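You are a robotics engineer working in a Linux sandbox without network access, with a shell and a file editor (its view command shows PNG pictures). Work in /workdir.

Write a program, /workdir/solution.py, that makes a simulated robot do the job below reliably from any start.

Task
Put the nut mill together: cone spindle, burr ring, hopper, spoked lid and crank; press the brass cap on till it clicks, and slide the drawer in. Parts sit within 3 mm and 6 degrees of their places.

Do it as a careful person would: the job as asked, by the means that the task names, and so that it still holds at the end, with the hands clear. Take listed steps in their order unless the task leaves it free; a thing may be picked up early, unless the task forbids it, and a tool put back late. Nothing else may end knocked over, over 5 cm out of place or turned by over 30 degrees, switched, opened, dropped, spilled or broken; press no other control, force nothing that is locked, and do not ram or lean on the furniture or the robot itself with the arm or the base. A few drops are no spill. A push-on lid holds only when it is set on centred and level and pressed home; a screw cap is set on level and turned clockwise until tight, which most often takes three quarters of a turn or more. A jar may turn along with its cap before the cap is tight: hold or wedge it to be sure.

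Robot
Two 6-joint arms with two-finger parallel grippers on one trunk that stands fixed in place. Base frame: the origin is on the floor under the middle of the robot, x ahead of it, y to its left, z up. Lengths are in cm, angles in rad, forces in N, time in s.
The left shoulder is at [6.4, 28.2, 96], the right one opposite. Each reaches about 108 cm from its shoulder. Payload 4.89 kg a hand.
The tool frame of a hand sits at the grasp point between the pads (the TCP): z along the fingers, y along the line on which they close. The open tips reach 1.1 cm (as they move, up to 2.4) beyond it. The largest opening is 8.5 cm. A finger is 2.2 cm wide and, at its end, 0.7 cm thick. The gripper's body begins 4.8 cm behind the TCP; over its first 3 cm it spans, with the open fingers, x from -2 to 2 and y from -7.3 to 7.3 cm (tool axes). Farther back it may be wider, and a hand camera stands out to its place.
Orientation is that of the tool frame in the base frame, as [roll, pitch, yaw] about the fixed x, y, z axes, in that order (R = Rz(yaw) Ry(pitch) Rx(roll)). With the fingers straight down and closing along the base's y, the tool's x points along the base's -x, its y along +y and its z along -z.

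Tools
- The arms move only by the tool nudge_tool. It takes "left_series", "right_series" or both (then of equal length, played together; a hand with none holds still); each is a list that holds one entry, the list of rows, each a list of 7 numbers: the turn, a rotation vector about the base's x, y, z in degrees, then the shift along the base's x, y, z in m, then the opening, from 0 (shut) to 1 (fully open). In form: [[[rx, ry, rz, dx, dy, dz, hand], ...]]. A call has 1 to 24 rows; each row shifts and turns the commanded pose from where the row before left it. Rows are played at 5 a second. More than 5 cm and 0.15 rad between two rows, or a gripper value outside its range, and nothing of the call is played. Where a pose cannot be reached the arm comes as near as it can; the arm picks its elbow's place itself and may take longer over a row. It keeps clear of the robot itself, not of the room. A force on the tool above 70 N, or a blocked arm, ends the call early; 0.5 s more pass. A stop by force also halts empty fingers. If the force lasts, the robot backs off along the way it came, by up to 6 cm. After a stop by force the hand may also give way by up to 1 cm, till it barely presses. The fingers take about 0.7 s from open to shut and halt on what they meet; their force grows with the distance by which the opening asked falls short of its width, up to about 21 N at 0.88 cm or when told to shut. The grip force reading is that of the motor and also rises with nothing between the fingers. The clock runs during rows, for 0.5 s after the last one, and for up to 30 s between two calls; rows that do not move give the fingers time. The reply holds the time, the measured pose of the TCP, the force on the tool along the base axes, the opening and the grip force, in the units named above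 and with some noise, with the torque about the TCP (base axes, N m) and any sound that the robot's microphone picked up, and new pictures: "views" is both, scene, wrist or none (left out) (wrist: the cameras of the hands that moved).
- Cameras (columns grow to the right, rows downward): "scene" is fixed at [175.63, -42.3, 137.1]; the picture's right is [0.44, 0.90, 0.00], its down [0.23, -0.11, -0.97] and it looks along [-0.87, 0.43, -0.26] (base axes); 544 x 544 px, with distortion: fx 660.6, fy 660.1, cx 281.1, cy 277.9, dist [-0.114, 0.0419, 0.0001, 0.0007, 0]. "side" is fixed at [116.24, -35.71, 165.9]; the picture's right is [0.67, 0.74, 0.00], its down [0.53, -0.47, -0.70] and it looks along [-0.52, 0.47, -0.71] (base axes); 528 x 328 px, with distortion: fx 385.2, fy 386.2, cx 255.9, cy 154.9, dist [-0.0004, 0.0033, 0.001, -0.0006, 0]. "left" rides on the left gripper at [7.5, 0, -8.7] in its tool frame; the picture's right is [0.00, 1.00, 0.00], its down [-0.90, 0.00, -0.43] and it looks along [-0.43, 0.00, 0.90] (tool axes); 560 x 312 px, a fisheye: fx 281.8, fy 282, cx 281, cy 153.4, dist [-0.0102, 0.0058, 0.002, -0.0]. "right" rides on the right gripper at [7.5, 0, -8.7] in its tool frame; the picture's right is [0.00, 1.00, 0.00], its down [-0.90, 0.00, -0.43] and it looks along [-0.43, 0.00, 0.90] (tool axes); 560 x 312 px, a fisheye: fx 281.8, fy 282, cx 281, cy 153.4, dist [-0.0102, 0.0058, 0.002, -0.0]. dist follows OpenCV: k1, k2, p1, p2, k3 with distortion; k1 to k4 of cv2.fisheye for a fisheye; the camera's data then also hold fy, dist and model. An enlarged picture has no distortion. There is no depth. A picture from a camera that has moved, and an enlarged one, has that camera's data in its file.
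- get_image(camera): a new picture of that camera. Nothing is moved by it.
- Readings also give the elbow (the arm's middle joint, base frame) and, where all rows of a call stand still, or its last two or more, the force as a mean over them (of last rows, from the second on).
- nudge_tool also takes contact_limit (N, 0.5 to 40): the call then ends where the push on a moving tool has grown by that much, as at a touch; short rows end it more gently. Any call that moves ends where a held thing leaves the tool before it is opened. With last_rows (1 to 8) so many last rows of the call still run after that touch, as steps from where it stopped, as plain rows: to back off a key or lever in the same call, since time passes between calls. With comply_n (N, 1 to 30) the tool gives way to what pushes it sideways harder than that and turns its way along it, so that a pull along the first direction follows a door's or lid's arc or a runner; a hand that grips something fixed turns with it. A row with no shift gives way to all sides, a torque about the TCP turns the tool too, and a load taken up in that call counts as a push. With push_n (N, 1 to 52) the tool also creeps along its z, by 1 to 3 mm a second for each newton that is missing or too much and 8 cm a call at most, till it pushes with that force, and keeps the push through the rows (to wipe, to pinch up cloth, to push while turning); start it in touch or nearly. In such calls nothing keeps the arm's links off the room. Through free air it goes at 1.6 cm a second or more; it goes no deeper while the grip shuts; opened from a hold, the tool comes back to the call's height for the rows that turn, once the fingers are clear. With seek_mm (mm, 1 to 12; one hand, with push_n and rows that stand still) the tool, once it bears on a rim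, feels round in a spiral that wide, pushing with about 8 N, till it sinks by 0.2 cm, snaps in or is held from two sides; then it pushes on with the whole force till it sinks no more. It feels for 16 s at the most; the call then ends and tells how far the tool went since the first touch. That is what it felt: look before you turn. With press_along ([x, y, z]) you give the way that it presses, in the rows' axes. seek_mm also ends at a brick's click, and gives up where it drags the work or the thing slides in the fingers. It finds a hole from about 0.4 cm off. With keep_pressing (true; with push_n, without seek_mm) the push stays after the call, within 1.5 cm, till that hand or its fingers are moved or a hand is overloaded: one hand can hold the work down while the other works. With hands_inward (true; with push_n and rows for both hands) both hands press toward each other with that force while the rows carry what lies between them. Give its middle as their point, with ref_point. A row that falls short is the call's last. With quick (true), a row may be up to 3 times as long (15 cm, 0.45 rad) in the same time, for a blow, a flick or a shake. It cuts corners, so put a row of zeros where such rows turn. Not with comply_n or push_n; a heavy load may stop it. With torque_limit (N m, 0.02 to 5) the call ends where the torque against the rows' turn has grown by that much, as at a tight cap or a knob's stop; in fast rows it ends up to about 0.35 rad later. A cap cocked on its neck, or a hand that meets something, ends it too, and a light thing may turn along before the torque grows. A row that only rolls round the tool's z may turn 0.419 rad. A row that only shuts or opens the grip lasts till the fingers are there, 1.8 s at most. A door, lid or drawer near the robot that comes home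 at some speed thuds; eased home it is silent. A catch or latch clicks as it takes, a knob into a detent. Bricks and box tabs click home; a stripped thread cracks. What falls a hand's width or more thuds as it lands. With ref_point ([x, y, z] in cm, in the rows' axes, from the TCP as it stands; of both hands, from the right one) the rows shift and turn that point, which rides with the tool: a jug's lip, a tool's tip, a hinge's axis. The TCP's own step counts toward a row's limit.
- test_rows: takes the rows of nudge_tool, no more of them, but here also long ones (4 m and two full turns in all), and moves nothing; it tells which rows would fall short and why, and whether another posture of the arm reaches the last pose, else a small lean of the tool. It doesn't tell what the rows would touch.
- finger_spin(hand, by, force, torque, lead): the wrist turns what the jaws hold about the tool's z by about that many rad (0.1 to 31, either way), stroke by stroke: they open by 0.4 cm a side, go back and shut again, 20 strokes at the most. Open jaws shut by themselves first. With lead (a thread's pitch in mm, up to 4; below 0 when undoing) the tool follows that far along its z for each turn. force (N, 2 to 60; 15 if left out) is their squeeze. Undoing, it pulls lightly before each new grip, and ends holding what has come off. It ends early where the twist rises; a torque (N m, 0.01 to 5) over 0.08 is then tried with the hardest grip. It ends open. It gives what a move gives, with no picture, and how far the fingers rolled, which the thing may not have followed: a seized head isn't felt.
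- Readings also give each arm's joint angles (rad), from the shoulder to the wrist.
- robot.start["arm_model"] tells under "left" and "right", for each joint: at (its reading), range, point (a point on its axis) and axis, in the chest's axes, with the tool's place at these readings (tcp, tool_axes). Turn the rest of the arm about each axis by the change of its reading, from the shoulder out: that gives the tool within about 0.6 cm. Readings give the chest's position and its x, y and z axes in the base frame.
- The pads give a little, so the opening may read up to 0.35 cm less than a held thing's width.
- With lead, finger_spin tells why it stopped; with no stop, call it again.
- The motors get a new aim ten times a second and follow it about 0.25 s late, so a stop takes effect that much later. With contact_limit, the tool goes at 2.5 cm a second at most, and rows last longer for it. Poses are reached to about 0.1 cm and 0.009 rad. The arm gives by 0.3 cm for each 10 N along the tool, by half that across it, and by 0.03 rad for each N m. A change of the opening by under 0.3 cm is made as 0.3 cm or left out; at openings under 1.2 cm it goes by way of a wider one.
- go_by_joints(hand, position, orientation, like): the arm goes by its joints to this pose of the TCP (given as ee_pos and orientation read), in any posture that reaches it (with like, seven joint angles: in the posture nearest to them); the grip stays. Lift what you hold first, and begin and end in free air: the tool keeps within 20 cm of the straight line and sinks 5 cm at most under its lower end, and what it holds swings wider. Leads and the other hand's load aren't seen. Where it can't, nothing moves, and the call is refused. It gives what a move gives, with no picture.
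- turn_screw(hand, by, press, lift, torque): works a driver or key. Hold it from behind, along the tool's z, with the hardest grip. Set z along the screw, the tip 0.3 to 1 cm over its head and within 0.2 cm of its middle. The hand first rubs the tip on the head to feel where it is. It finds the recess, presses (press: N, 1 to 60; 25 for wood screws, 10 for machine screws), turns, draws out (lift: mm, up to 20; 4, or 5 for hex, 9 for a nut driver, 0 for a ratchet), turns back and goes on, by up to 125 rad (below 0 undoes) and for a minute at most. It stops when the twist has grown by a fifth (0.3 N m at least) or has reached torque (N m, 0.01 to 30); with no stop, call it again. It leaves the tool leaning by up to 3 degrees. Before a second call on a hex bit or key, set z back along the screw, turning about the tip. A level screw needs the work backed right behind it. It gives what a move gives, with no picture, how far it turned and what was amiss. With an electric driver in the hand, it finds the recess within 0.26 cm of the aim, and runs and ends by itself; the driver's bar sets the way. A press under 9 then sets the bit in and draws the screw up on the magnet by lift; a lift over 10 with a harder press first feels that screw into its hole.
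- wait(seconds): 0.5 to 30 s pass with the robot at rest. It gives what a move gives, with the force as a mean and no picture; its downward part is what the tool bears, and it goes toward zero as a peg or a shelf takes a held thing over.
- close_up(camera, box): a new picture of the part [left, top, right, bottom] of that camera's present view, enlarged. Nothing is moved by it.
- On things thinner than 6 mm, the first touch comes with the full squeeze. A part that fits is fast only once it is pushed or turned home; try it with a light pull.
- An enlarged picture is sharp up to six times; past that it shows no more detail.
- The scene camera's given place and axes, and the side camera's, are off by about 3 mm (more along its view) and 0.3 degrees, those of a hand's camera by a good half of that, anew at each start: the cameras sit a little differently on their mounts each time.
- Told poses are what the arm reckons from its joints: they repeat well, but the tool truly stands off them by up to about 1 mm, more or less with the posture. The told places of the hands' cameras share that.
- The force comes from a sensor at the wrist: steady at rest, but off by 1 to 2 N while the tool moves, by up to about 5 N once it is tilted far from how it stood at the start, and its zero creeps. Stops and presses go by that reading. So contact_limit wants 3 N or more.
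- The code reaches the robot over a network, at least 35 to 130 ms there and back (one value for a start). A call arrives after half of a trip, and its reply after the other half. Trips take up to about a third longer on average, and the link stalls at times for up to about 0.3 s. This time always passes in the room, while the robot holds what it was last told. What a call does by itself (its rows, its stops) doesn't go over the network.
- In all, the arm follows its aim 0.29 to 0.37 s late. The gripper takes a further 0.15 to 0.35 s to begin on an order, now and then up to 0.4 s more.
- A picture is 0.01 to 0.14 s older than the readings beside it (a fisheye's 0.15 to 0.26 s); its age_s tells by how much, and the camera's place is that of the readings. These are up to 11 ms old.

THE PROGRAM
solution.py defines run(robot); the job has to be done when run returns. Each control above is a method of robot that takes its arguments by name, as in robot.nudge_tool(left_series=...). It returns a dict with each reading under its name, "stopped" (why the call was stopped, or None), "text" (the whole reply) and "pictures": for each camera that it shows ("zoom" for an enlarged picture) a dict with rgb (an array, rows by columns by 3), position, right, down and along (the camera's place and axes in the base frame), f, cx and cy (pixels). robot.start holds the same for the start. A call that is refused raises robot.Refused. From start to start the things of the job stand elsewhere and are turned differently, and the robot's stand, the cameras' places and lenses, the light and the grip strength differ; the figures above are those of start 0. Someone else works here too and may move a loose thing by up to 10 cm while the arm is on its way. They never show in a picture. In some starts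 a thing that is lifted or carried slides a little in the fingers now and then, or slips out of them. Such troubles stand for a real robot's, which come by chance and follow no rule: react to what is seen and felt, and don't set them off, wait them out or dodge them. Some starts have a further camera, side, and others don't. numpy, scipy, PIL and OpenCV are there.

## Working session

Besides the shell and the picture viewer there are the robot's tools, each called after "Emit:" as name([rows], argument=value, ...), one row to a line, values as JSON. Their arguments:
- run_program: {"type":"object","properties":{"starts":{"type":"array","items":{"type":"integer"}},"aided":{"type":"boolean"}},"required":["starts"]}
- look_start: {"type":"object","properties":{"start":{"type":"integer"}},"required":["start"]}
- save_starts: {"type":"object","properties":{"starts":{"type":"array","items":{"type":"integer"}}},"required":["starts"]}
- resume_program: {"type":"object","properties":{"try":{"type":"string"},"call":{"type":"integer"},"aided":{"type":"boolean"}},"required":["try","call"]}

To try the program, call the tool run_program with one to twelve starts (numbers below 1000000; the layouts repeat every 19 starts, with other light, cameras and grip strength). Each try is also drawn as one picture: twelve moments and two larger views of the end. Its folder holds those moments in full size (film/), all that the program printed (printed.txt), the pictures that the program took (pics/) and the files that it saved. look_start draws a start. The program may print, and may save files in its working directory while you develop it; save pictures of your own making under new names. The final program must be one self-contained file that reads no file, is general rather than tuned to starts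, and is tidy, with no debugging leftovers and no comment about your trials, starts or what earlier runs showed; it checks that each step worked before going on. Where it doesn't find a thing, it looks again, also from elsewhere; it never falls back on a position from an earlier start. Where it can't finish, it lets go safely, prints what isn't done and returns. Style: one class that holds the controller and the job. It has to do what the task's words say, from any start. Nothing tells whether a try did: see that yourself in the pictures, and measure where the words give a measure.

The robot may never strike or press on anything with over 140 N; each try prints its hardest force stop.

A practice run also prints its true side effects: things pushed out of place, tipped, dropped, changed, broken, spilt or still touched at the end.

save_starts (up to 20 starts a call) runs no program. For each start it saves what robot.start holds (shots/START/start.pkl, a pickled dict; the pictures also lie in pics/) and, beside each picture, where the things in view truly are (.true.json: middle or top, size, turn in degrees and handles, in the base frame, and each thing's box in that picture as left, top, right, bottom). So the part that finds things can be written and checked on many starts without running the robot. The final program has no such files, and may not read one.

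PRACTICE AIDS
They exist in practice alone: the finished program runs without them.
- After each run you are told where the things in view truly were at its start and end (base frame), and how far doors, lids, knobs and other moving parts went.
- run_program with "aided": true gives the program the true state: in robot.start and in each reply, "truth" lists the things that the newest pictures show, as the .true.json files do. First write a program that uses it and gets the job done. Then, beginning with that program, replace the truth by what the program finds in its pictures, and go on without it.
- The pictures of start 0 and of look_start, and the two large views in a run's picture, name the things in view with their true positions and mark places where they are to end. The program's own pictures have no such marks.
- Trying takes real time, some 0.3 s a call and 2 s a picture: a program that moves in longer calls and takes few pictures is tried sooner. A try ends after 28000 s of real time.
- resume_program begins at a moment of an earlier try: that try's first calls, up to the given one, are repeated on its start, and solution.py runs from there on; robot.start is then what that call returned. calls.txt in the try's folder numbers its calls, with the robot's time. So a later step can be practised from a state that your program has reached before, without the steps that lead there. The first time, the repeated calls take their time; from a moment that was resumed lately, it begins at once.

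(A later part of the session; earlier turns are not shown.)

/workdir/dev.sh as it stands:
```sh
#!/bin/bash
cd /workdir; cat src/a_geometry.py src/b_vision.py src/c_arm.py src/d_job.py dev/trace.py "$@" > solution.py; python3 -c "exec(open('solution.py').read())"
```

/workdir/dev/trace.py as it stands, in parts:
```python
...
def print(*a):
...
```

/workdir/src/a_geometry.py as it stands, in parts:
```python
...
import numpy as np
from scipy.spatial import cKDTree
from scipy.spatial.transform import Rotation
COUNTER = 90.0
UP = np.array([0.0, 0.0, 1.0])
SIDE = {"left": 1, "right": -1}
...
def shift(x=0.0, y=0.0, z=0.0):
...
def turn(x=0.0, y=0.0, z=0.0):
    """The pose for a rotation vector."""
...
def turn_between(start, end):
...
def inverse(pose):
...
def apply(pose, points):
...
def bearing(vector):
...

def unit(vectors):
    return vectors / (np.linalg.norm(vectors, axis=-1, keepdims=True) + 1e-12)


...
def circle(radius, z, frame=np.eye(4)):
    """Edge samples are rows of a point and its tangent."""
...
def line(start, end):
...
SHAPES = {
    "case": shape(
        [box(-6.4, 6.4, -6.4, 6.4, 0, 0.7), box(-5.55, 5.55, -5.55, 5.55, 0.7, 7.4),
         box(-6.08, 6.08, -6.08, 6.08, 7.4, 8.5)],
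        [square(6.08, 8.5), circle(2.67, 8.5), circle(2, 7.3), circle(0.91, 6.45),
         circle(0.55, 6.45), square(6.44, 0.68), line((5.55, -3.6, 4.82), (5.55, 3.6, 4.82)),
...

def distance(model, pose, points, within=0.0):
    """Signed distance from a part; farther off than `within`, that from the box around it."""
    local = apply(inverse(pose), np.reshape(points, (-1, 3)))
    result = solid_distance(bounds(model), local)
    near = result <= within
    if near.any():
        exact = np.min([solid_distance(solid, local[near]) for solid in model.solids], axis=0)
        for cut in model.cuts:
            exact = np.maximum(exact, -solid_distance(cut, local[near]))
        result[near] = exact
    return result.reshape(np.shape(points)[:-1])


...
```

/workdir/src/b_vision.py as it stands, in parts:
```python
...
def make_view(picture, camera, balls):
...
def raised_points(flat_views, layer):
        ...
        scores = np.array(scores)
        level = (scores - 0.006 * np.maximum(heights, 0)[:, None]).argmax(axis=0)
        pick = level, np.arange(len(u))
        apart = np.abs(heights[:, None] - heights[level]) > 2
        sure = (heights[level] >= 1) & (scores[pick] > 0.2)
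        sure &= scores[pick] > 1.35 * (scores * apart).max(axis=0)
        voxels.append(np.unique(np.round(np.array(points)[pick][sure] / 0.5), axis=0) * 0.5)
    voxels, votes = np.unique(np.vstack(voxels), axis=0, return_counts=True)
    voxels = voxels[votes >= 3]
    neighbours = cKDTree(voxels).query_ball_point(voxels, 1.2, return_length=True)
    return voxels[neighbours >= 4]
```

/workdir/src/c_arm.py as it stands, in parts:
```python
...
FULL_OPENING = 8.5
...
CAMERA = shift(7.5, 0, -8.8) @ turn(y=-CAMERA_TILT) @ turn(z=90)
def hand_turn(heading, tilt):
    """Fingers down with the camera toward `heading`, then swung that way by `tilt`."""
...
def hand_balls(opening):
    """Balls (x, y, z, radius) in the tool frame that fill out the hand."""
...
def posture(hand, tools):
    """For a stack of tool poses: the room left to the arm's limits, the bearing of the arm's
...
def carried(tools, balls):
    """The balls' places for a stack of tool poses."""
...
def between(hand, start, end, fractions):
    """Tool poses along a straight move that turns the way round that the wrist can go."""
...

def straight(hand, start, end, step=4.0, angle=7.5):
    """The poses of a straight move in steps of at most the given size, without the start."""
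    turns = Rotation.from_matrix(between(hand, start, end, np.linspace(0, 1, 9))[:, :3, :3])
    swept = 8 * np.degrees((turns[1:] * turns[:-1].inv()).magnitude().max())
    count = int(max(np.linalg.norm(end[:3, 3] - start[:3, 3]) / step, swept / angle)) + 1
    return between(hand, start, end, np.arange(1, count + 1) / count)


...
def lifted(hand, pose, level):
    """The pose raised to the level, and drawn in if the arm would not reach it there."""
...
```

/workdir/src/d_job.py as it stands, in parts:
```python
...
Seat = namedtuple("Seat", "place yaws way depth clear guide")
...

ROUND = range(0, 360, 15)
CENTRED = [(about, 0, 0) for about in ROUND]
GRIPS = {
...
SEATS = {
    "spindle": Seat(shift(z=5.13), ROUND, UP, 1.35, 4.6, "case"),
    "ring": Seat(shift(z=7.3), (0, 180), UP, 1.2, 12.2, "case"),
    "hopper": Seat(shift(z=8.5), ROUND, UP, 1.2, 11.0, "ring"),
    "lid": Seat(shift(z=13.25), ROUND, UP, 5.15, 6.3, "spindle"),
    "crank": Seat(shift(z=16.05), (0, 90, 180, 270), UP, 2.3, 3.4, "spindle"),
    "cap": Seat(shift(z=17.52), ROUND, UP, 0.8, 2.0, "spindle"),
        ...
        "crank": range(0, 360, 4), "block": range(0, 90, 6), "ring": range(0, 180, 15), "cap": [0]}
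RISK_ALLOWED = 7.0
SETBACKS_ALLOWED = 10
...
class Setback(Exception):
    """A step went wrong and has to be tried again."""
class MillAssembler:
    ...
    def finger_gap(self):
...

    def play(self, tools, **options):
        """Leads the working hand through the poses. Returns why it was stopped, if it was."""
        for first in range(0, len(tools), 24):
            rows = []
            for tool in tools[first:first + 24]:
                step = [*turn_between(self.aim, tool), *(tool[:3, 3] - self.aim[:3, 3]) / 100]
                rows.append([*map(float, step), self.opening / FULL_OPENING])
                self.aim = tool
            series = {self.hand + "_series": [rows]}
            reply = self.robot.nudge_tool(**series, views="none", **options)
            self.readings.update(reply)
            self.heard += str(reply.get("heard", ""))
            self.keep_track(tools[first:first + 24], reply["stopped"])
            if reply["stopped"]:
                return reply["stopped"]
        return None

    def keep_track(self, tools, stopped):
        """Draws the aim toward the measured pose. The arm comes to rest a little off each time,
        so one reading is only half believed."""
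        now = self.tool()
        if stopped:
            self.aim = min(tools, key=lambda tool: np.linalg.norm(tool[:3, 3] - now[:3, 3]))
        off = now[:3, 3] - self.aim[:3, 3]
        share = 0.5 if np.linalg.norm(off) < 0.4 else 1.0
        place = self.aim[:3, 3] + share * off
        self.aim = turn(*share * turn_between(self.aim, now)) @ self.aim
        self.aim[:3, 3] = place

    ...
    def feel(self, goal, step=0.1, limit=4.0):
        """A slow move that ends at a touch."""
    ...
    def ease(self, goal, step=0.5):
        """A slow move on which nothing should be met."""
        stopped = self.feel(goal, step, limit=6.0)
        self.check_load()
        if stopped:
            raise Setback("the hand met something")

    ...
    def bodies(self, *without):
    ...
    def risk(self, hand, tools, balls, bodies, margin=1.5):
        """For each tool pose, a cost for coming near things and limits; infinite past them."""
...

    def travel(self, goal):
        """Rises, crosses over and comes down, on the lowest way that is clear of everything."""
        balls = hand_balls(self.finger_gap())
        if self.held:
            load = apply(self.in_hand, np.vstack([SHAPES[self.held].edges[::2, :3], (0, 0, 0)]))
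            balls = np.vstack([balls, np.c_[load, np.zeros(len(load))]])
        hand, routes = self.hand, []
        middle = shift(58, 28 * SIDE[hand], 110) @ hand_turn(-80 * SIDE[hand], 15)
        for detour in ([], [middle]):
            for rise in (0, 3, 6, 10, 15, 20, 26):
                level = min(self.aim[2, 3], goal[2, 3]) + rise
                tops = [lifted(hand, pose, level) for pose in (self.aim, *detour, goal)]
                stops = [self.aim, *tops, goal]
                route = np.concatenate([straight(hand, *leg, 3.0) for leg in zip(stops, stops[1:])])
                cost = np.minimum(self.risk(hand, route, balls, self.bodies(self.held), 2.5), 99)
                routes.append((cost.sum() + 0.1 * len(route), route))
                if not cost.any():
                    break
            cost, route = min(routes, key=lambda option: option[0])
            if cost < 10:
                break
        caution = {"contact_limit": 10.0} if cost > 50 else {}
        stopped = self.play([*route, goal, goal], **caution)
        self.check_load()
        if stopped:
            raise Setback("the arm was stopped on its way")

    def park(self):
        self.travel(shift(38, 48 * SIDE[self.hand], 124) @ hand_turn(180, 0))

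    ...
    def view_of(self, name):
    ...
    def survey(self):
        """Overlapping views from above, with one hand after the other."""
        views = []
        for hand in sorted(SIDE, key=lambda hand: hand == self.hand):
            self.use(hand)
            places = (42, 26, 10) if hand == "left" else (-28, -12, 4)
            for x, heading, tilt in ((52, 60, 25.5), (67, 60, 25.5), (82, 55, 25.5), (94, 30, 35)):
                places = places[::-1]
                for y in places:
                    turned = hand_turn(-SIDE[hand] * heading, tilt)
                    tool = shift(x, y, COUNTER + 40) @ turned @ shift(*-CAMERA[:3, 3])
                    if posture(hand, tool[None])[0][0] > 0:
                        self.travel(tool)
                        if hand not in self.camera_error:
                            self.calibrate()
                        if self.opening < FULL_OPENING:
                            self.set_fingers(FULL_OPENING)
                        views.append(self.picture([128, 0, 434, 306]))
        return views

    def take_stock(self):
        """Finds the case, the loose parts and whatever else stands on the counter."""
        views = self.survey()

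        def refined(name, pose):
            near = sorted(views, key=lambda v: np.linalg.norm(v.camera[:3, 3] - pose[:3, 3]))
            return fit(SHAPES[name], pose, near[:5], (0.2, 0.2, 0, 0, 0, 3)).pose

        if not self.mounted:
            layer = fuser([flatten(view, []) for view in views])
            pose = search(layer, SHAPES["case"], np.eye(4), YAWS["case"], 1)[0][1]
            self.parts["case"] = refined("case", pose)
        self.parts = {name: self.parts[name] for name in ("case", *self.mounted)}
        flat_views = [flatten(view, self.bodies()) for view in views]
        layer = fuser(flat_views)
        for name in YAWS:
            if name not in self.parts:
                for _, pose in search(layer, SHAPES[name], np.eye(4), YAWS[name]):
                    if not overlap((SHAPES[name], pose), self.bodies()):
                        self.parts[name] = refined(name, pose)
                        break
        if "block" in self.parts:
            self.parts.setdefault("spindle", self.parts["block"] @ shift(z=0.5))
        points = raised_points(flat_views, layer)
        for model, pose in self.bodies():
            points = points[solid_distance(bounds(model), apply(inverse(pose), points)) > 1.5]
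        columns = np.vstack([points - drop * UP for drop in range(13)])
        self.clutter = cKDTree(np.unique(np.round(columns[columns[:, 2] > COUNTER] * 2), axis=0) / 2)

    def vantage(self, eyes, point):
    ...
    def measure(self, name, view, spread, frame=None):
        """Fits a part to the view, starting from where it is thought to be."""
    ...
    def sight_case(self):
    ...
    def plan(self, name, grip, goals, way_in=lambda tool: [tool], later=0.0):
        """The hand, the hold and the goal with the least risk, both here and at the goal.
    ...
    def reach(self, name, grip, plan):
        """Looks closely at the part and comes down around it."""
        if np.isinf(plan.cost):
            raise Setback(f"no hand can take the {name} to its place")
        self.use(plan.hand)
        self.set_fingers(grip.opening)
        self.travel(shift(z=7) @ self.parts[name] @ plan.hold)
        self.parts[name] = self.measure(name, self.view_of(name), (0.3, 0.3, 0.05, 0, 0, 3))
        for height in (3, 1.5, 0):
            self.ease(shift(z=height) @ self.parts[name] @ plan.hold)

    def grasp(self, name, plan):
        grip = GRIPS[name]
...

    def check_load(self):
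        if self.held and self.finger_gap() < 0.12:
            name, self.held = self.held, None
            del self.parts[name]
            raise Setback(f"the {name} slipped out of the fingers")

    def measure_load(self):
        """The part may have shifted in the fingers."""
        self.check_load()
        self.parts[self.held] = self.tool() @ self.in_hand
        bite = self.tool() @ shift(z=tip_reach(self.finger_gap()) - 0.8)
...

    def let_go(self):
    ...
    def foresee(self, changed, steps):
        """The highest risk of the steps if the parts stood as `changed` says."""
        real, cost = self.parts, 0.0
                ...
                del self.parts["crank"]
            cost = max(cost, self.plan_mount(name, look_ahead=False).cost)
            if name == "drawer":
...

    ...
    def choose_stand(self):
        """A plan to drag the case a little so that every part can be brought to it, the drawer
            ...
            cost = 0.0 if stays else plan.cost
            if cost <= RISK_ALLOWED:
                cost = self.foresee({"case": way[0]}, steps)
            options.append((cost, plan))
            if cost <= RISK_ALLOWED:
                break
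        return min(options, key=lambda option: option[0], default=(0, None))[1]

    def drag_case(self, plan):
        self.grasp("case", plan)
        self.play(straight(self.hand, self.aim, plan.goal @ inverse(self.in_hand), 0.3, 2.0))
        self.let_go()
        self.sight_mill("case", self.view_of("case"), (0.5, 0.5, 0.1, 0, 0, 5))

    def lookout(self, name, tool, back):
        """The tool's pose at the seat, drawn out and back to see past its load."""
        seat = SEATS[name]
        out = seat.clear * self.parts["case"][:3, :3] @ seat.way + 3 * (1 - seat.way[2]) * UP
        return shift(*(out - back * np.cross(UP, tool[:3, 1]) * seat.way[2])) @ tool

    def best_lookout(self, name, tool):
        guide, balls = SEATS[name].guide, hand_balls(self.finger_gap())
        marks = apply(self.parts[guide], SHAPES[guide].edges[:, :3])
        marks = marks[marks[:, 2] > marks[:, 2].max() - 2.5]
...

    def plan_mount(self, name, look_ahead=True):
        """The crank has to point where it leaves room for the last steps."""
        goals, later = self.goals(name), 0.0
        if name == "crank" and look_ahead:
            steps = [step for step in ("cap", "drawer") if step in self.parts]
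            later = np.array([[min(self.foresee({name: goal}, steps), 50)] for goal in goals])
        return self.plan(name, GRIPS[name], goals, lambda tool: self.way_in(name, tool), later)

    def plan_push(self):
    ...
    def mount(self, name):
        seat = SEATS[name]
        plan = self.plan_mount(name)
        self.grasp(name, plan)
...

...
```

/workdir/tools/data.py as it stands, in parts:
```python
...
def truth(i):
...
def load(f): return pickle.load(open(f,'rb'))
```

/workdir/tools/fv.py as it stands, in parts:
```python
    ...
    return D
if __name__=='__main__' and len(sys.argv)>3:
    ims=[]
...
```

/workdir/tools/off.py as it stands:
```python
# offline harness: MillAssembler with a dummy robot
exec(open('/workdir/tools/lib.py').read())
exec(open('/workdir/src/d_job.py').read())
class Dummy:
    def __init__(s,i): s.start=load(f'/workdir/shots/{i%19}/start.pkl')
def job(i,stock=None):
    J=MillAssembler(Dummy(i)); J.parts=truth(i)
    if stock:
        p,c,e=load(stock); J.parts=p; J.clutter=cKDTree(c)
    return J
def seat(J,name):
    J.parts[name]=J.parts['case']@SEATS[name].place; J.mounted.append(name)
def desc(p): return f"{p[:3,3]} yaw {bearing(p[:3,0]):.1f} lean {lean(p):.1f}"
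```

View /workdir/runs/015_start0/film.png

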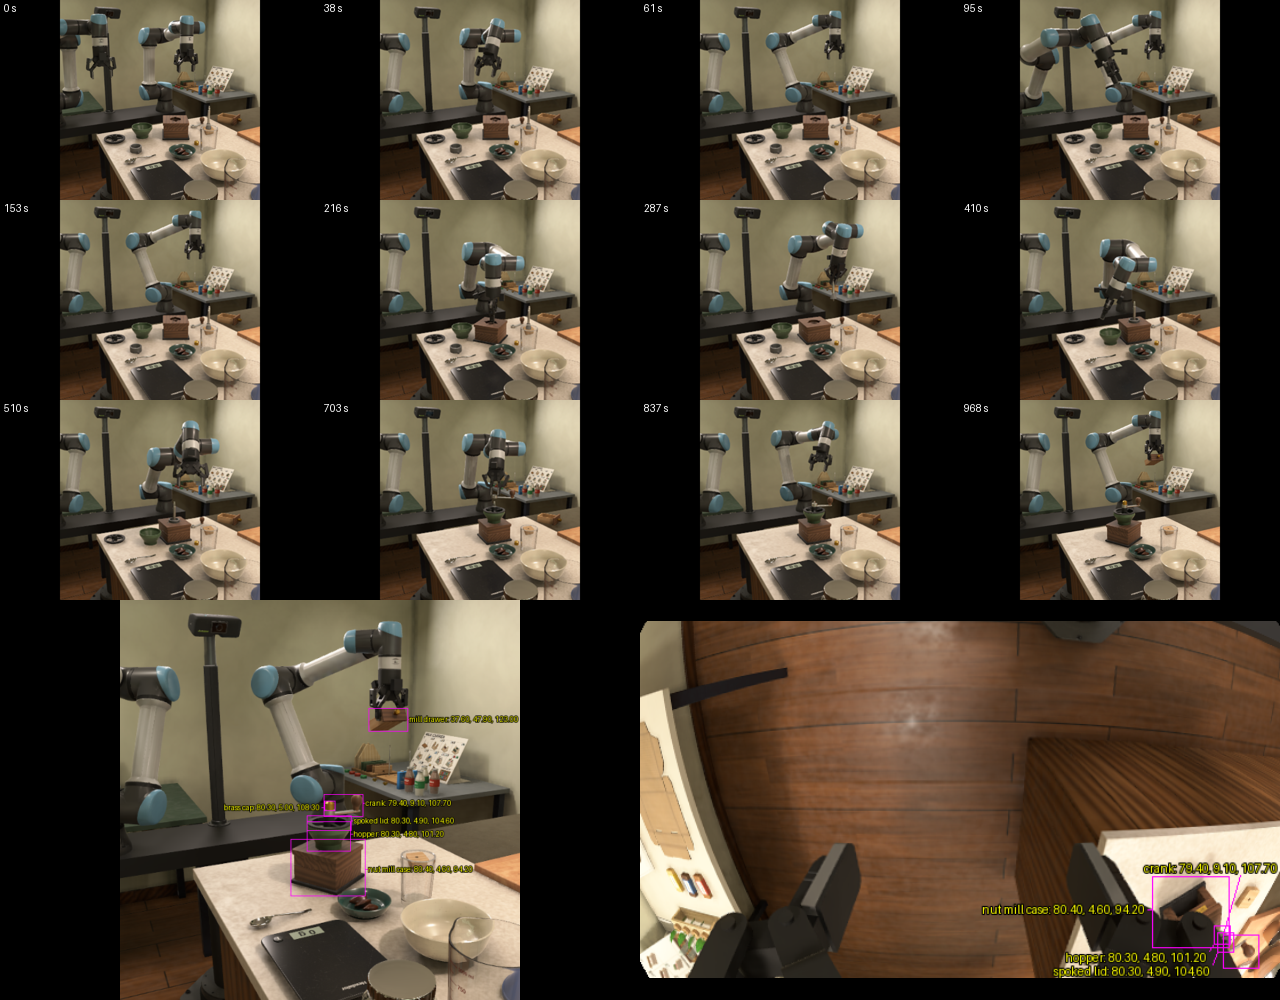

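```bash
cd /workdir && cat > tools/cmap.py <<'EOF'
# cmap.py out stock.pkl... : top-view map of parts and clutter (x up, y left)
exec(open('/workdir/tools/off.py').read())
def cmap(parts,pts,title=''):
    S=6; im=np.full((int(80*S),int(116*S),3),255,np.uint8)
    uv=lambda p:(int((67-p[1])*S),int((115-p[0])*S))
    for x in range(40,115,10): cv2.line(im,uv((x,67)),uv((x,-49)),(230,230,230)); cv2.putText(im,str(x),uv((x,67)),0,.4,(0,0,0))
    for y in range(-40,67,10): cv2.line(im,uv((35,y)),uv((115,y)),(230,230,230)); cv2.putText(im,str(y),uv((36,y)),0,.4,(0,0,0))
    for p in pts[np.argsort(pts[:,2])]:
        c=cv2.applyColorMap(np.uint8([[min(255,(p[2]-90)*20)]]),cv2.COLORMAP_JET)[0,0]; cv2.circle(im,uv(p),2,tuple(map(int,c)),-1)
    for n,T in parts.items():
        for p in apply(T,SHAPES[n].edges[:,:3]): cv2.circle(im,uv(p),1,(0,0,0),-1)
        cv2.putText(im,n,uv(T[:3,3]),0,.4,(200,0,200))
    cv2.putText(im,title,(60,14),0,.5,(0,0,255)); return im
if __name__=='__main__' and len(sys.argv)>2:
    ims=[cmap(*load(f)[:2],f) for f in sys.argv[2:]]
    if len(ims)%2: ims.append(ims[0]*0)
    cv2.imwrite(sys.argv[1],np.vstack([np.hstack(ims[i:i+2]) for i in range(0,len(ims),2)]))
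EOF
python3 tools/cmap.py /tmp/o.png runs/015_start0/stock{1,3}.pkl runs/015_start8/stock1.pkl runs/015_start6/stock1.pkl
```

```text
(no output)
```

View /tmp/o.png

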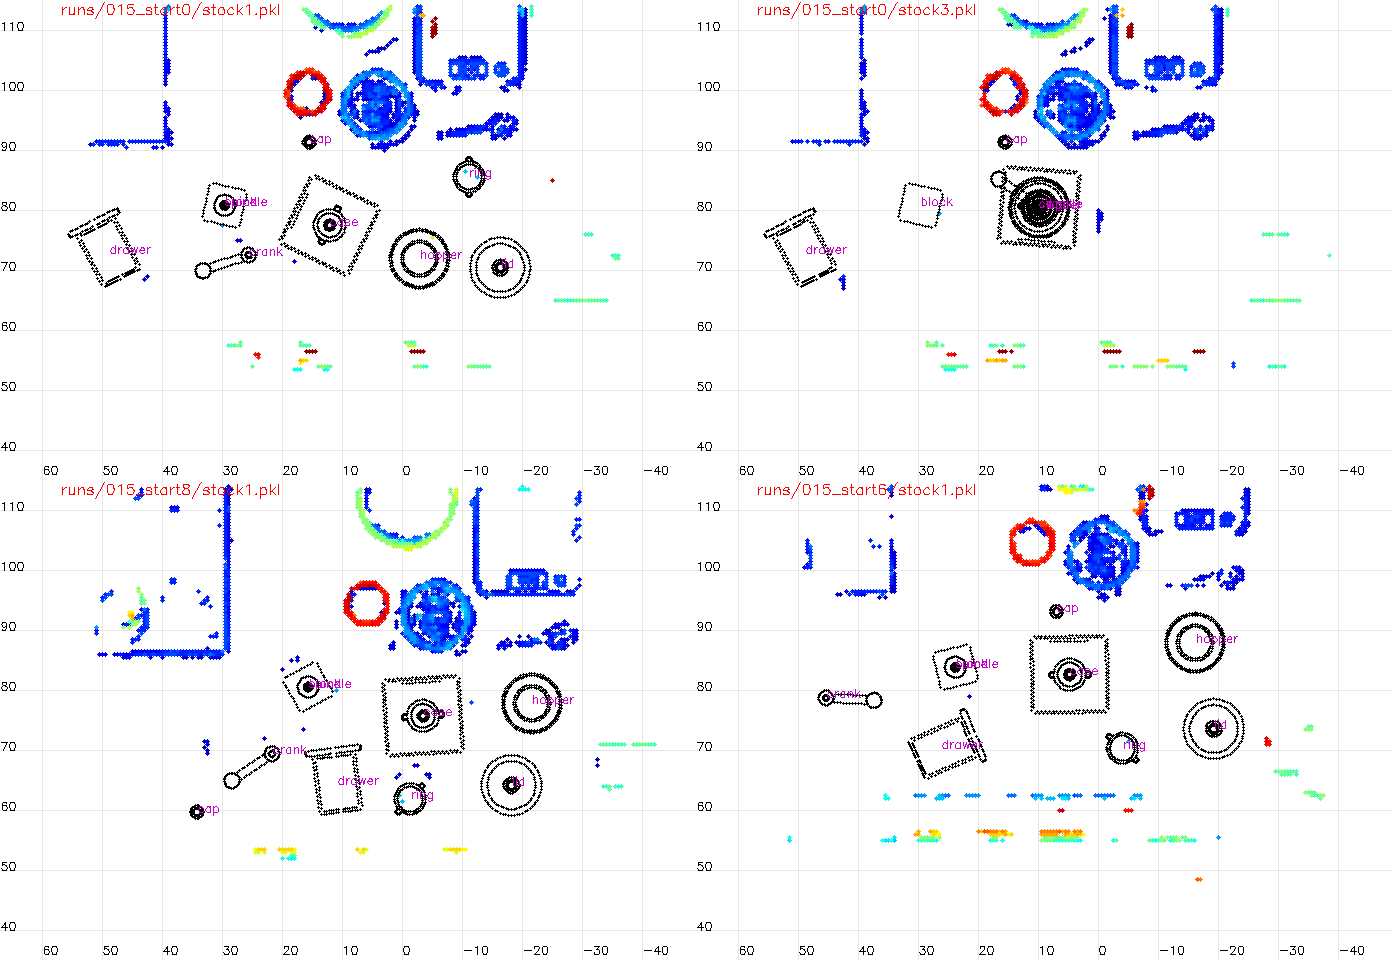

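```bash
cd /workdir && cat > /tmp/t3.py <<'EOF'
exec(open('/workdir/tools/fv.py').read().split("if __name__")[0])
exec(open('/workdir/src/d_job.py').read())
exec(open('/workdir/tools/off.py').read().split("d_job.py').read())")[1])
A=load('runs/015_start0/fit056.pkl');B=load('runs/015_start0/fit057.pkl')
J=job(0,'runs/015_start0/stock3.pkl'); J.hand='left'
for n,p in A['bodies']: J.parts[n]=p; print(n,desc(p))
J.aim=A['tool'];J.held='drawer';J.in_hand=inverse(A['tool'])@A['out'];J.readings['left_opening']=7.2
def play(route,**k):
    print(k)
    R=np.array(route); room,sw,arm=posture('left',R); b=carried(R,hand_balls(7.2))
    for T,r,a,bb in zip(R,room,arm,b):
        L=apply(T@J.in_hand,SHAPES['drawer'].edges[:,:3])
        g=lambda pts,rad:min(((distance(SHAPES[n],p,pts,9)-rad).min().round(1),n) for n,p in J.parts.items() if n!='drawer')
        print(T[:3,3],round(bearing(T[:3,1])+90),'room',round(r,1),'hand',*g(bb[:,:3],bb[:,3]),'arm',*g(a[:,:3],a[:,3]),'load',*g(L,0))
J.play=play
J.travel(B['tool'])
EOF
python3 /tmp/t3.py; python3 tools/fv.py runs/015_start0 /tmp/o.png 3 56 57 58
```

```text
case [80.43  9.78 90.04] yaw 175.5 lean 0.2
spindle [80.43  9.76 95.16] yaw -26.5 lean 0.2
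ring [80.45  9.78 97.29] yaw 174.7 lean 0.2
hopper [80.3   9.71 98.54] yaw 115.6 lean 0.3
lid [ 80.41   9.82 103.31] yaw 8.6 lean 0.2
crank [ 80.39   9.86 106.  ] yaw 54.9 lean 4.2
block [80.76 29.56 90.  ] yaw 77.2 lean 0.0
cap [ 80.37   9.9  107.4 ] yaw 18.3 lean 0.6
{}
[75.1  50.27 97.3 ] 207 room 6.7 hand 13.3 block arm 31.1 block load 13.3 block
[75.1  50.27 98.8 ] 207 room 6.1 hand 14.0 block arm 32.4 block load 13.7 block
[74.79 48.93 98.8 ] 200 room 6.2 hand 12.7 block arm 31.1 crank load 13.0 block
[74.48 47.58 98.8 ] 193 room 6.5 hand 11.6 block arm 28.9 crank load 11.7 block
[74.17 46.24 98.8 ] 185 room 6.8 hand 10.7 block arm 26.7 crank load 10.1 block
[73.86 44.9  98.8 ] 178 room 7.2 hand 10.0 block arm 24.5 crank load 8.6 block
[73.54 43.56 98.8 ] 171 room 7.7 hand 9.5 block arm 22.5 crank load 7.4 block
[73.23 42.21 98.8 ] 164 room 8.4 hand 9.3 block arm 20.6 crank load 6.6 block
[72.92 40.87 98.8 ] 156 room 9.1 hand 9.3 block arm 18.9 crank load 6.3 block
[72.61 39.53 98.8 ] 149 room 9.8 hand 9.5 block arm 17.4 crank load 6.4 block
[72.3  38.19 98.8 ] 142 room 10.7 hand 9.8 block arm 16.3 crank load 6.1 block
[71.99 36.84 98.8 ] 135 room 11.7 hand 8.6 block arm 15.5 crank load 5.5 block
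[71.68 35.5  98.8 ] 127 room 12.7 hand 7.5 block arm 15.1 crank load 4.8 block
[71.37 34.16 98.8 ] 120 room 13.7 hand 6.7 block arm 14.9 crank load 4.5 block
[71.06 32.81 98.8 ] 113 room 14.8 hand 6.3 block arm 14.6 lid load 4.5 block
[70.75 31.47 98.8 ] 105 room 16.0 hand 6.2 block arm 14.1 lid load 4.5 block
[70.43 30.13 98.8 ] 98 room 17.1 hand 6.1 block arm 14.0 lid load 4.6 block
[70.12 28.79 98.8 ] 91 room 17.4 hand 6.0 block arm 14.1 lid load 5.1 block
[69.81 27.44 98.8 ] 84 room 17.2 hand 6.1 block arm 14.4 lid load 5.4 block
[69.5 26.1 98.8] 76 room 17.2 hand 6.2 lid arm 15.0 lid load 5.3 block
[69.19 24.76 98.8 ] 69 room 17.4 hand 4.8 case arm 15.7 lid load 4.8 block
[68.88 23.41 98.8 ] 62 room 17.8 hand 3.6 case arm 16.5 lid load 4.3 case
[68.57 22.07 98.8 ] 55 room 18.3 hand 3.2 case arm 17.3 lid load 4.4 case
[68.26 20.73 98.8 ] 47 room 17.0 hand 2.8 case arm 18.1 lid load 4.2 case
[67.95 19.39 98.8 ] 40 room 14.7 hand 3.0 case arm 18.9 lid load 3.2 case
[67.64 18.04 98.8 ] 33 room 12.4 hand 3.6 case arm 19.7 lid load 1.9 case
[67.32 16.7  98.8 ] 26 room 10.2 hand 4.1 case arm 20.3 lid load 0.6 case
[67.01 15.36 98.8 ] 18 room 7.9 hand 4.7 case arm 20.9 lid load 0.1 case
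[66.7  14.02 98.8 ] 11 room 5.7 hand 5.3 case arm 21.3 lid load 0.4 case
[66.39 12.67 98.8 ] 4 room 3.5 hand 6.0 case arm 21.6 lid load 0.8 case
[66.08 11.33 98.8 ] -4 room 1.3 hand 6.7 case arm 21.9 lid load 1.2 case
[66.08 11.33 97.1 ] -4 room 1.3 hand 6.2 lid arm 21.1 hopper load 0.8 case
[66.08 11.33 97.1 ] -4 room 1.3 hand 6.2 lid arm 21.1 hopper load 0.8 case
[66.08 11.33 97.1 ] -4 room 1.3 hand 6.2 lid arm 21.1 hopper load 0.8 case
```

View /tmp/o.png

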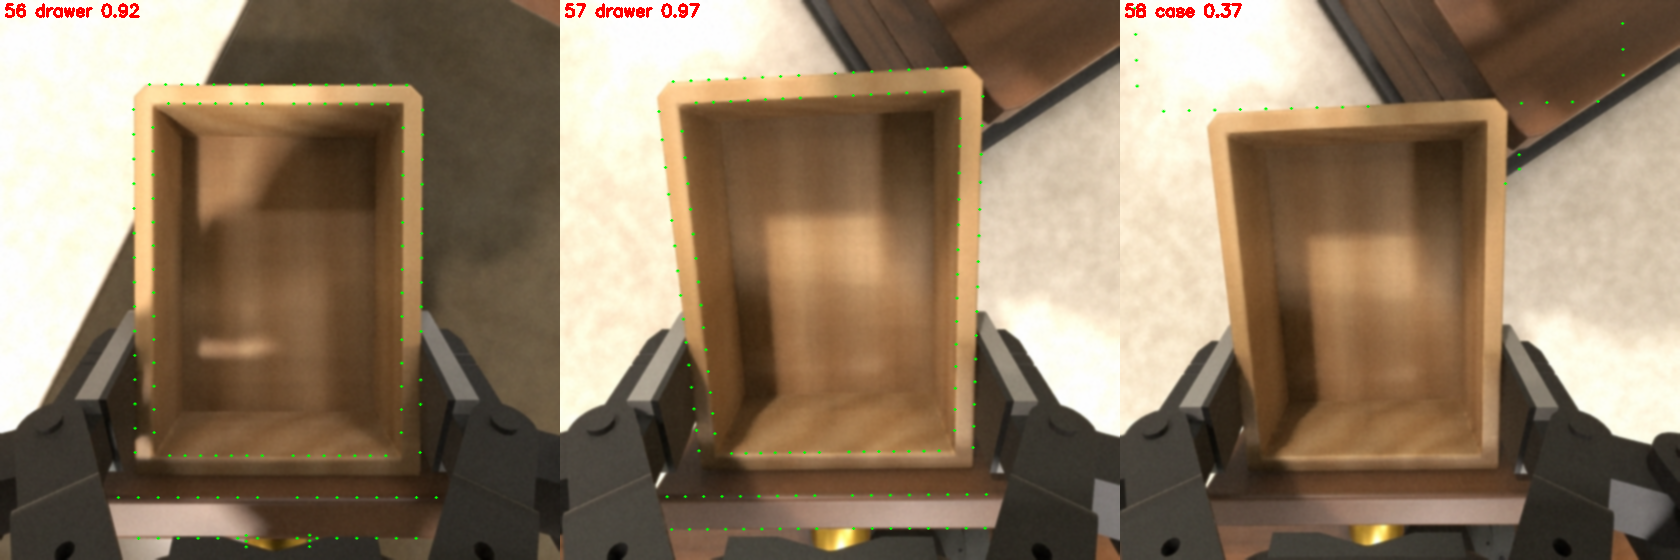

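```bash
cd /workdir && python3 - <<'EOF'
s=open('src/b_vision.py').read()
a=s.index("    voxels = voxels[votes >= 3]")
s=s[:a]+'''    return voxels[votes >= 3]


def solid_things(points):
    """Drops specks and lone straight lines, which shadows, glints and the floor give rise to."""
    tree = cKDTree(points)
    count, labels = connected_components(tree.sparse_distance_matrix(tree, 1.3), directed=False)
    groups = [points[labels == label] for label in range(count)]
    return np.vstack([points[:0]] + [group for group in groups if len(group) >= 20
                                     and np.linalg.eigvalsh(np.cov(group[:, :2].T))[0] > 0.5 ** 2])

'''
open('src/b_vision.py','w').write(s)
s=open('src/a_geometry.py').read()
s=s.replace("from scipy.spatial import cKDTree","from scipy.sparse.csgraph import connected_components\nfrom scipy.spatial import cKDTree")
open('src/a_geometry.py','w').write(s)

s=open('src/d_job.py').read()
s=s.replace('''        columns = np.vstack([points - drop * UP for drop in range(13)])
        self.clutter = cKDTree(np.unique(np.round(columns[columns[:, 2] > COUNTER] * 2), axis=0) / 2)
''','''        columns = np.vstack([solid_things(points) - drop * UP for drop in range(13)])
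        self.clutter = cKDTree(np.unique(columns[columns[:, 2] > COUNTER], axis=0))
''')
s=s.replace('''                for y in places:
                    turned = hand_turn(-SIDE[hand] * heading, tilt)
                    tool = shift(x, y, COUNTER + 40) @ turned @ shift(*-CAMERA[:3, 3])
''','''                for dx, y in places:
                    turned = hand_turn(-SIDE[hand] * heading, tilt)
                    tool = shift(x + dx, y, COUNTER + 40) @ turned @ shift(*-CAMERA[:3, 3])
''')
s=s.replace('''places = (42, 26, 10) if hand == "left" else (-28, -12, 4)''','''places = SURVEY_PLACES[hand]''')
s=s.replace('''RISK_ALLOWED =''','''SURVEY_PLACES = {"left": ((1, 42), (5, 26), (-4, 10)), "right": ((-2, -28), (3, -12), (-0.5, 4))}
RISK_ALLOWED =''')
a=s.index('    def play(self'); b=s.index('    def keep_track(self')
s=s[:a]+'''    def play(self, tools, **options):
        """Leads the working hand through the poses. Returns why it was stopped, if it was."""
        while len(tools):
            tools, rows = [*straight(self.hand, self.aim, tools[0], 4.5, 8.0), *tools[1:]], []
            batch, tools = tools[:24], tools[24:]
            for tool in batch:
                step = [*turn_between(self.aim, tool), *(tool[:3, 3] - self.aim[:3, 3]) / 100]
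                rows.append([*map(float, step), self.opening / FULL_OPENING])
                self.aim = tool
            series = {self.hand + "_series": [rows]}
            reply = self.robot.nudge_tool(**series, views="none", **options)
            self.readings.update(reply)
            self.heard += str(reply.get("heard", ""))
            stopped = reply["stopped"]
            self.keep_track(batch, stopped)
            if self.held and (self.finger_gap() < 0.12 or "left the tool" in str(stopped)):
                name, self.held = self.held, None
                del self.parts[name]
                raise Setback(f"the {name} slipped out of the fingers")
            if stopped or np.linalg.norm((self.aim - batch[-1])[:3, 3]) > 3:
                return stopped or "the arm fell short"
        return None

'''+s[b:]
a=s.index('    def check_load(self'); b=s.index('    def measure_load(self')
s=s[:a]+s[b:]
s=s.replace('''        stopped = self.feel(goal, step, limit=6.0)
        self.check_load()
        if stopped:
''','''        if self.feel(goal, step, limit=6.0):
''')
s=s.replace("            self.check_load()\n","").replace("        self.check_load()\n","")
a=s.index('    def travel(self'); b=s.index('    def park(self')
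s=s[:a]+'''    def travel(self, goal):
        """Rises, crosses over and comes down, on the shortest way that is clear of everything.
        Where it has to come near something, it goes slowly and by feel."""
        hand, balls, routes = self.hand, hand_balls(self.finger_gap()), []
        if self.held:
            load = apply(self.in_hand, skin(SHAPES[self.held]))
            balls = np.vstack([balls, np.c_[load, np.zeros(len(load))]])
        middle = between(hand, self.aim, goal, [0.5])[0]
        detours = [[]] + [[shift(*apply(turn(z=a), (10, 0, 0))) @ middle] for a in ROUND[::4]]
        for detour in detours + [[shift(58, 28 * SIDE[hand], 110) @ hand_turn(-80 * SIDE[hand], 15)]]:
            for rise in (0, 3, 6, 10, 15, 20, 26):
                level = min(self.aim[2, 3], goal[2, 3]) + rise
                tops = [lifted(hand, pose, level) for pose in (self.aim, *detour, goal)]
                stops = [self.aim, *tops, goal]
                route = np.concatenate([straight(hand, *leg) for leg in zip(stops, stops[1:])])
                risks = np.minimum(self.risk(hand, route, balls, self.bodies(self.held), 3.0), 30)
                routes.append((np.sum(risks + 12 * risks ** 2 + 0.1), route, risks))
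                if not risks.any():
                    break
            _, route, risks = min(routes, key=lambda option: option[0])
            if risks.max() <= max(risks[0], risks[-1], 0.1):
                break
        near = maximum_filter1d(risks, 3) > 0.35
        for part in np.split(np.arange(len(route)), np.flatnonzero(np.diff(near)) + 1):
            caution = {"contact_limit": 10.0} if near[part[0]] else {}
            if self.play([*route[part], route[part[-1]]], **caution):
                raise Setback("the arm was stopped on its way")

'''+s[b:]
a=s.index('    def drag_case(self'); b=s.index('    def lookout(self')
s=s[:a]+'''    def drag_case(self, plan):
        """The case lags behind the hand as it turns, so it is measured on the way."""
        self.grasp("case", plan)
        for _ in range(3):
            goal = plan.goal @ inverse(self.in_hand)
            self.play([*straight(self.hand, self.aim, goal, 0.3, 2.0), goal])
            pose = self.measure("case", self.view_of("case"), (0.5, 0.5, 0.1, 0, 0, 8))
            self.in_hand = inverse(self.tool()) @ pose
            if np.linalg.norm(turn_between(pose, plan.goal)) < 1.5:
                break
        self.let_go()
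        self.parts["case"] = upright(self.parts["case"])
        self.sight_case()

'''+s[b:]
s=s.replace('''        for height in (3, 1.5, 0):
            self.ease(shift(z=height) @ self.parts[name] @ plan.hold)
''','''        for height in (3, 1.5, 0):
            self.ease(shift(z=height) @ self.parts[name] @ plan.hold)
        self.parts[name] = self.measure(name, self.view_of(name), (0.1, 0.1, 0.05, 0, 0, 1))
''')
s=s.replace('''out = seat.clear * self.parts["case"][:3, :3] @ seat.way + 3 * (1 - seat.way[2]) * UP
''','''out = self.parts["case"][:3, :3] @ (seat.clear * seat.way + (1 - seat.way[2]) * np.r_[2, 0, 3])
''')
s=s.replace('''            if cost <= RISK_ALLOWED:
                cost = self.foresee({"case": way[0]}, steps)
            options.append((cost, plan))
            if cost <= RISK_ALLOWED:
                break''','''            if cost <= RISK_ALLOWED:
                cost = self.foresee({"case": way[0]}, steps)
                options.append((cost, plan))
            if cost <= RISK_ALLOWED - (0 if stays else 1.5):
                break''')
open('src/d_job.py','w').write(s)

s=open('src/a_geometry.py').read()
s=s.replace("from scipy.sparse.csgraph","from scipy.ndimage import maximum_filter1d\nfrom scipy.sparse.csgraph")
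s=s.replace('''def unit(vectors):''','''def upright(pose):
    return shift(*pose[:3, 3]) @ turn(z=bearing(pose[:3, 0]))


def unit(vectors):''')
s=s.replace('''def distance(model, pose''','''def skin(model):
    """Points about 1.5 cm apart on the edges of a part's solids."""
    points = []
    for solid in model.solids:
        if isinstance(solid, Box):
            ticks = [np.linspace(a, b, int((b - a) / 1.5) + 2) for a, b in zip(*solid)]
            grid = np.stack(np.meshgrid(*ticks), axis=-1).reshape(-1, 3)
            points += list(grid[((grid == solid.low) | (grid == solid.high)).sum(axis=1) >= 2])
        else:
            points += [p for r, z in solid.profile if r for p in circle(r, z, solid.frame)[::3, :3]]
    return np.array(points)[np.unique(np.round(points), axis=0, return_index=True)[1]]


def distance(model, pose''')
open('src/a_geometry.py','w').write(s)
s=open('src/c_arm.py').read()
s=s.replace("step=4.0, angle=7.5","step=3.0, angle=7.0")
open('src/c_arm.py','w').write(s)
EOF
cat > tools/restock.py <<'EOF'
# restock.py out survey.pkl... : rerun take_stock on saved surveys (nothing mounted)
exec(open('/workdir/tools/cmap.py').read().split("if __name__")[0])
def views_of(f): return [make_view(dict(rgb=cv2.imdecode(v['jpg'],1),f=v['focal'],cx=v['centre'][0],cy=v['centre'][1]),v['camera'],v['balls']) for v in load(f)]
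if __name__=='__main__' and len(sys.argv)>2:
    ims=[]
    for f in sys.argv[2:]:
        J=job(0); J.parts={}; vs=views_of(f); J.survey=lambda:vs; J.take_stock()
        pickle.dump((J.parts,J.clutter.data,{}),open(f.replace('survey','restock'),'wb'))
        ims.append(cmap(J.parts,J.clutter.data,f))
    if len(ims)%2: ims.append(ims[0]*0)
    cv2.imwrite(sys.argv[1],np.vstack([np.hstack(ims[i:i+2]) for i in range(0,len(ims),2)]))
EOF
python3 -c "
exec(open('tools/off.py').read())
print({n:len(skin(m)) for n,m in SHAPES.items()})"
python3 tools/restock.py /tmp/o.png runs/015_start{0,1,6,8}/survey1.pkl
```

```text
{'case': 184, 'block': 44, 'spindle': 24, 'ring': 54, 'hopper': 125, 'lid': 108, 'crank': 50, 'cap': 19, 'drawer': 103}
```

View /tmp/o.png

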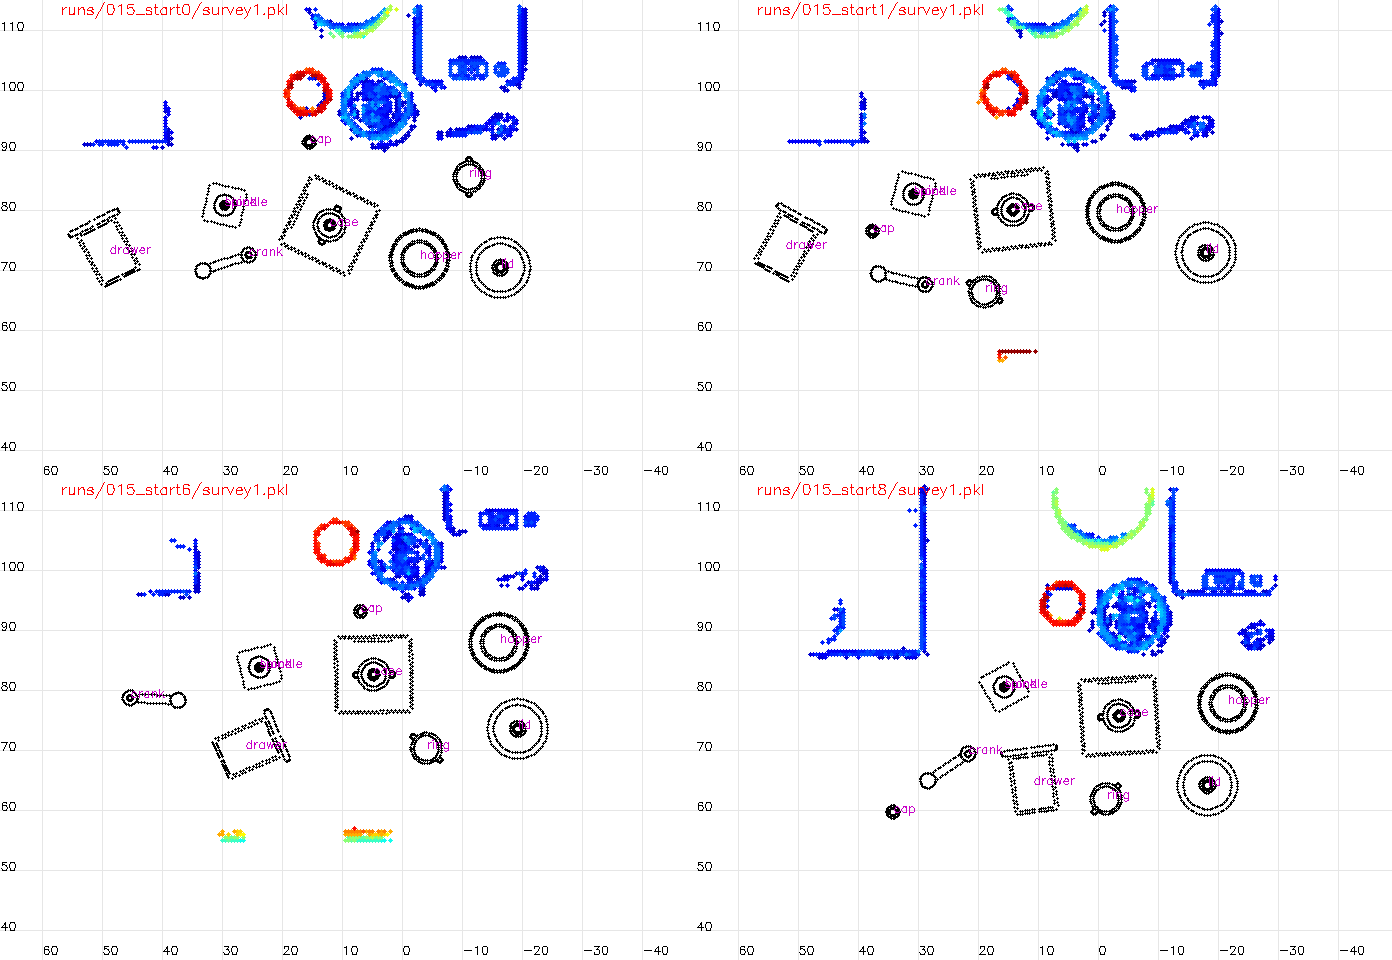

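```bash
cd /workdir && cat > /tmp/t1.py <<'EOF'
exec(open('/workdir/tools/off.py').read())
for i in (0,1,6,8):
    J=job(i,f'runs/015_start{i}/restock1.pkl'); t=time.time()
    if J.parts['case'][:3,0]@truth(i)['case'][:3,0]<0: J.parts['case']=J.parts['case']@turn(z=180)
    c=J.parts['case']
    p=J.choose_stand()
    out=f"{i} cpu {time.time()-t:.0f} "
    if p: out+=f"drag {p.hand} {p.cost:.1f} {p.goal[:2,3]-c[:2,3]} {turn_between(c,p.goal)[2]:.0f} | "; J.parts['case']=p.goal
    for name in SEATS:
        p=J.plan_mount(name)
        T=J.parts[name]@p.hold; G=p.goal@p.hold
        out+=f"{name[:3]} {p.hand[0]}{np.degrees(np.arcsin(T[2,0])):.0f}/{p.cost:.1f} "
        J.parts[name]=p.goal; J.mounted.append(name)
    p=J.plan_push();T=J.parts[name]@p.hold
    print(out,f"push {p.hand[0]}{np.degrees(np.arcsin(T[2,0])):.0f}/{p.cost:.1f}",flush=True)
EOF
timeout 560 python3 /tmp/t1.py
```

```text
0 cpu 9 drag left 1.2 [0. 0.] 60 | spi l25/1.1 rin r35/2.0 hop r25/3.0 lid r25/1.2 cra l25/6.2 cap l12/4.3 dra l25/4.2  push l35/1.4
1 cpu 5 spi l25/1.1 rin l35/2.3 hop l-25/3.3 lid r35/1.4 cra l25/7.3 cap l25/3.0 dra l25/5.4  push r25/2.1
6 cpu 21 drag left 1.2 [-3.18  3.18] 0 | spi l25/1.1 rin r35/2.0 hop r25/3.0 lid r25/1.2 cra l25/51.9 cap l-25/inf dra l-25/inf  push r25/2.0
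8 cpu 7 drag right 0.9 [0. 0.] -70 | spi r35/1.0 rin r35/2.0 hop r-25/3.0 lid r25/1.2 cra r25/6.1 cap r25/2.7 dra r-12/4.4  push r35/1.1
```

```bash
cd /workdir && cat > /tmp/t2.py <<'EOF'
exec(open('/workdir/tools/off.py').read())
i=6
J=job(i,f'runs/015_start{i}/restock1.pkl')
if J.parts['case'][:3,0]@truth(i)['case'][:3,0]<0: J.parts['case']=J.parts['case']@turn(z=180)
c=J.parts['case']
for ghosts in (1,0):
  if not ghosts: J.clutter=cKDTree(J.clutter.data[J.clutter.data[:,0]>60])
  for by in [(0,0)]+[apply(turn(z=a),(r,0,0))[:2] for r in (2.5,4.5) for a in (90,135,180,225,270)]:
    print(ghosts,np.round(by,1),[round(J.foresee({'case':shift(*by)@c},[n]),1) for n in ('cap','drawer')])
EOF
python3 /tmp/t2.py
```

```text
1 [0 0] [np.float64(inf), np.float64(4.2)]
1 [0.  2.5] [np.float64(inf), np.float64(4.3)]
1 [-1.8  1.8] [np.float64(inf), np.float64(4.2)]
1 [-2.5  0. ] [np.float64(12.0), np.float64(4.2)]
1 [-1.8 -1.8] [np.float64(6.3), np.float64(4.2)]
1 [-0.  -2.5] [np.float64(11.3), np.float64(4.2)]
1 [0.  4.5] [np.float64(inf), np.float64(4.6)]
1 [-3.2  3.2] [np.float64(4.7), np.float64(5.4)]
1 [-4.5  0. ] [np.float64(2.3), np.float64(5.3)]
1 [-3.2 -3.2] [np.float64(3.0), np.float64(4.2)]
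1 [-0.  -4.5] [np.float64(3.0), np.float64(4.1)]
0 [0 0] [np.float64(inf), np.float64(4.1)]
0 [0.  2.5] [np.float64(inf), np.float64(4.3)]
0 [-1.8  1.8] [np.float64(inf), np.float64(4.2)]
0 [-2.5  0. ] [np.float64(12.0), np.float64(4.1)]
0 [-1.8 -1.8] [np.float64(6.3), np.float64(4.1)]
0 [-0.  -2.5] [np.float64(11.3), np.float64(4.1)]
0 [0.  4.5] [np.float64(inf), np.float64(4.5)]
0 [-3.2  3.2] [np.float64(4.7), np.float64(4.3)]
0 [-4.5  0. ] [np.float64(2.3), np.float64(4.1)]
0 [-3.2 -3.2] [np.float64(3.0), np.float64(4.1)]
0 [-0.  -4.5] [np.float64(3.0), np.float64(4.1)]
```

```bash
cd /workdir && python3 - <<'EOF'
s=open('src/d_job.py').read()
s=s.replace("self.plan_mount(name, look_ahead=False)","self.plan_mount(name)")
s=s.replace("def plan_mount(self, name, look_ahead=True):","def plan_mount(self, name):")
s=s.replace('''        if name == "crank" and look_ahead:
            steps = [step for step in ("cap", "drawer") if step in self.parts]
            later = np.array([[min(self.foresee({name: goal}, steps), 50)] for goal in goals])
''','''        if name == "crank":
            steps = [step for step in ("drawer", "cap") if step in self.parts]
            later = np.clip([[self.foresee({name: goal}, steps) - 3] for goal in goals], 0, 50)
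''')
s=s.replace('"spindle": Seat(shift(z=5.13), ROUND,','"spindle": Seat(shift(z=5.13), SQUARE,')
s=s.replace('Seat(shift(z=16.05), (0, 90, 180, 270),','Seat(shift(z=16.05), SQUARE,')
s=s.replace("ROUND = range(0, 360, 15)\n","ROUND, SQUARE = range(0, 360, 15), range(0, 360, 90)\n")
open('src/d_job.py','w').write(s)
EOF
timeout 560 python3 /tmp/t1.py; ./dev.sh; rm -f log.txt
cat > tools/sum.sh <<'EOF'
#!/bin/bash
# compact summary of run logs
for d in "$@"; do echo "== $d"; grep -E "PLAN|SEAT|Setback|heard|stop=|Trace|Not done|^!" $d/log.txt | sed -E 's/ goal .*//; s/ \(.*hand\): / /; s/ p \[[^]]*\]//; s/ T \[.*//; s/(\.[0-9]{2})[0-9]+/\1/g; s/ +/ /g' | cut -c1-110; done
EOF
chmod +x tools/sum.sh
```

```text
0 cpu 14 drag left 1.2 [0. 0.] 60 | spi l25/1.1 rin r35/2.0 hop r25/3.0 lid r25/1.2 cra l25/3.2 cap l12/4.3 dra l25/4.2  push l35/1.4
1 cpu 11 spi l25/1.1 rin l35/2.3 hop l-25/3.3 lid r35/1.4 cra l25/4.3 cap l25/3.0 dra l25/5.4  push r25/2.1
6 cpu 80 drag right 1.6 [ 0.  -2.5] -20 | spi l25/1.1 rin r35/2.0 hop r25/3.0 lid r25/1.2 cra l25/3.8 cap l45/4.8 dra l-12/4.7  push r35/1.1
8 cpu 13 drag right 0.9 [0. 0.] -70 | spi r35/1.0 rin r35/2.0 hop r-25/3.0 lid r25/1.2 cra r25/3.1 cap r25/2.7 dra r-12/4.4  push r35/1.1
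```

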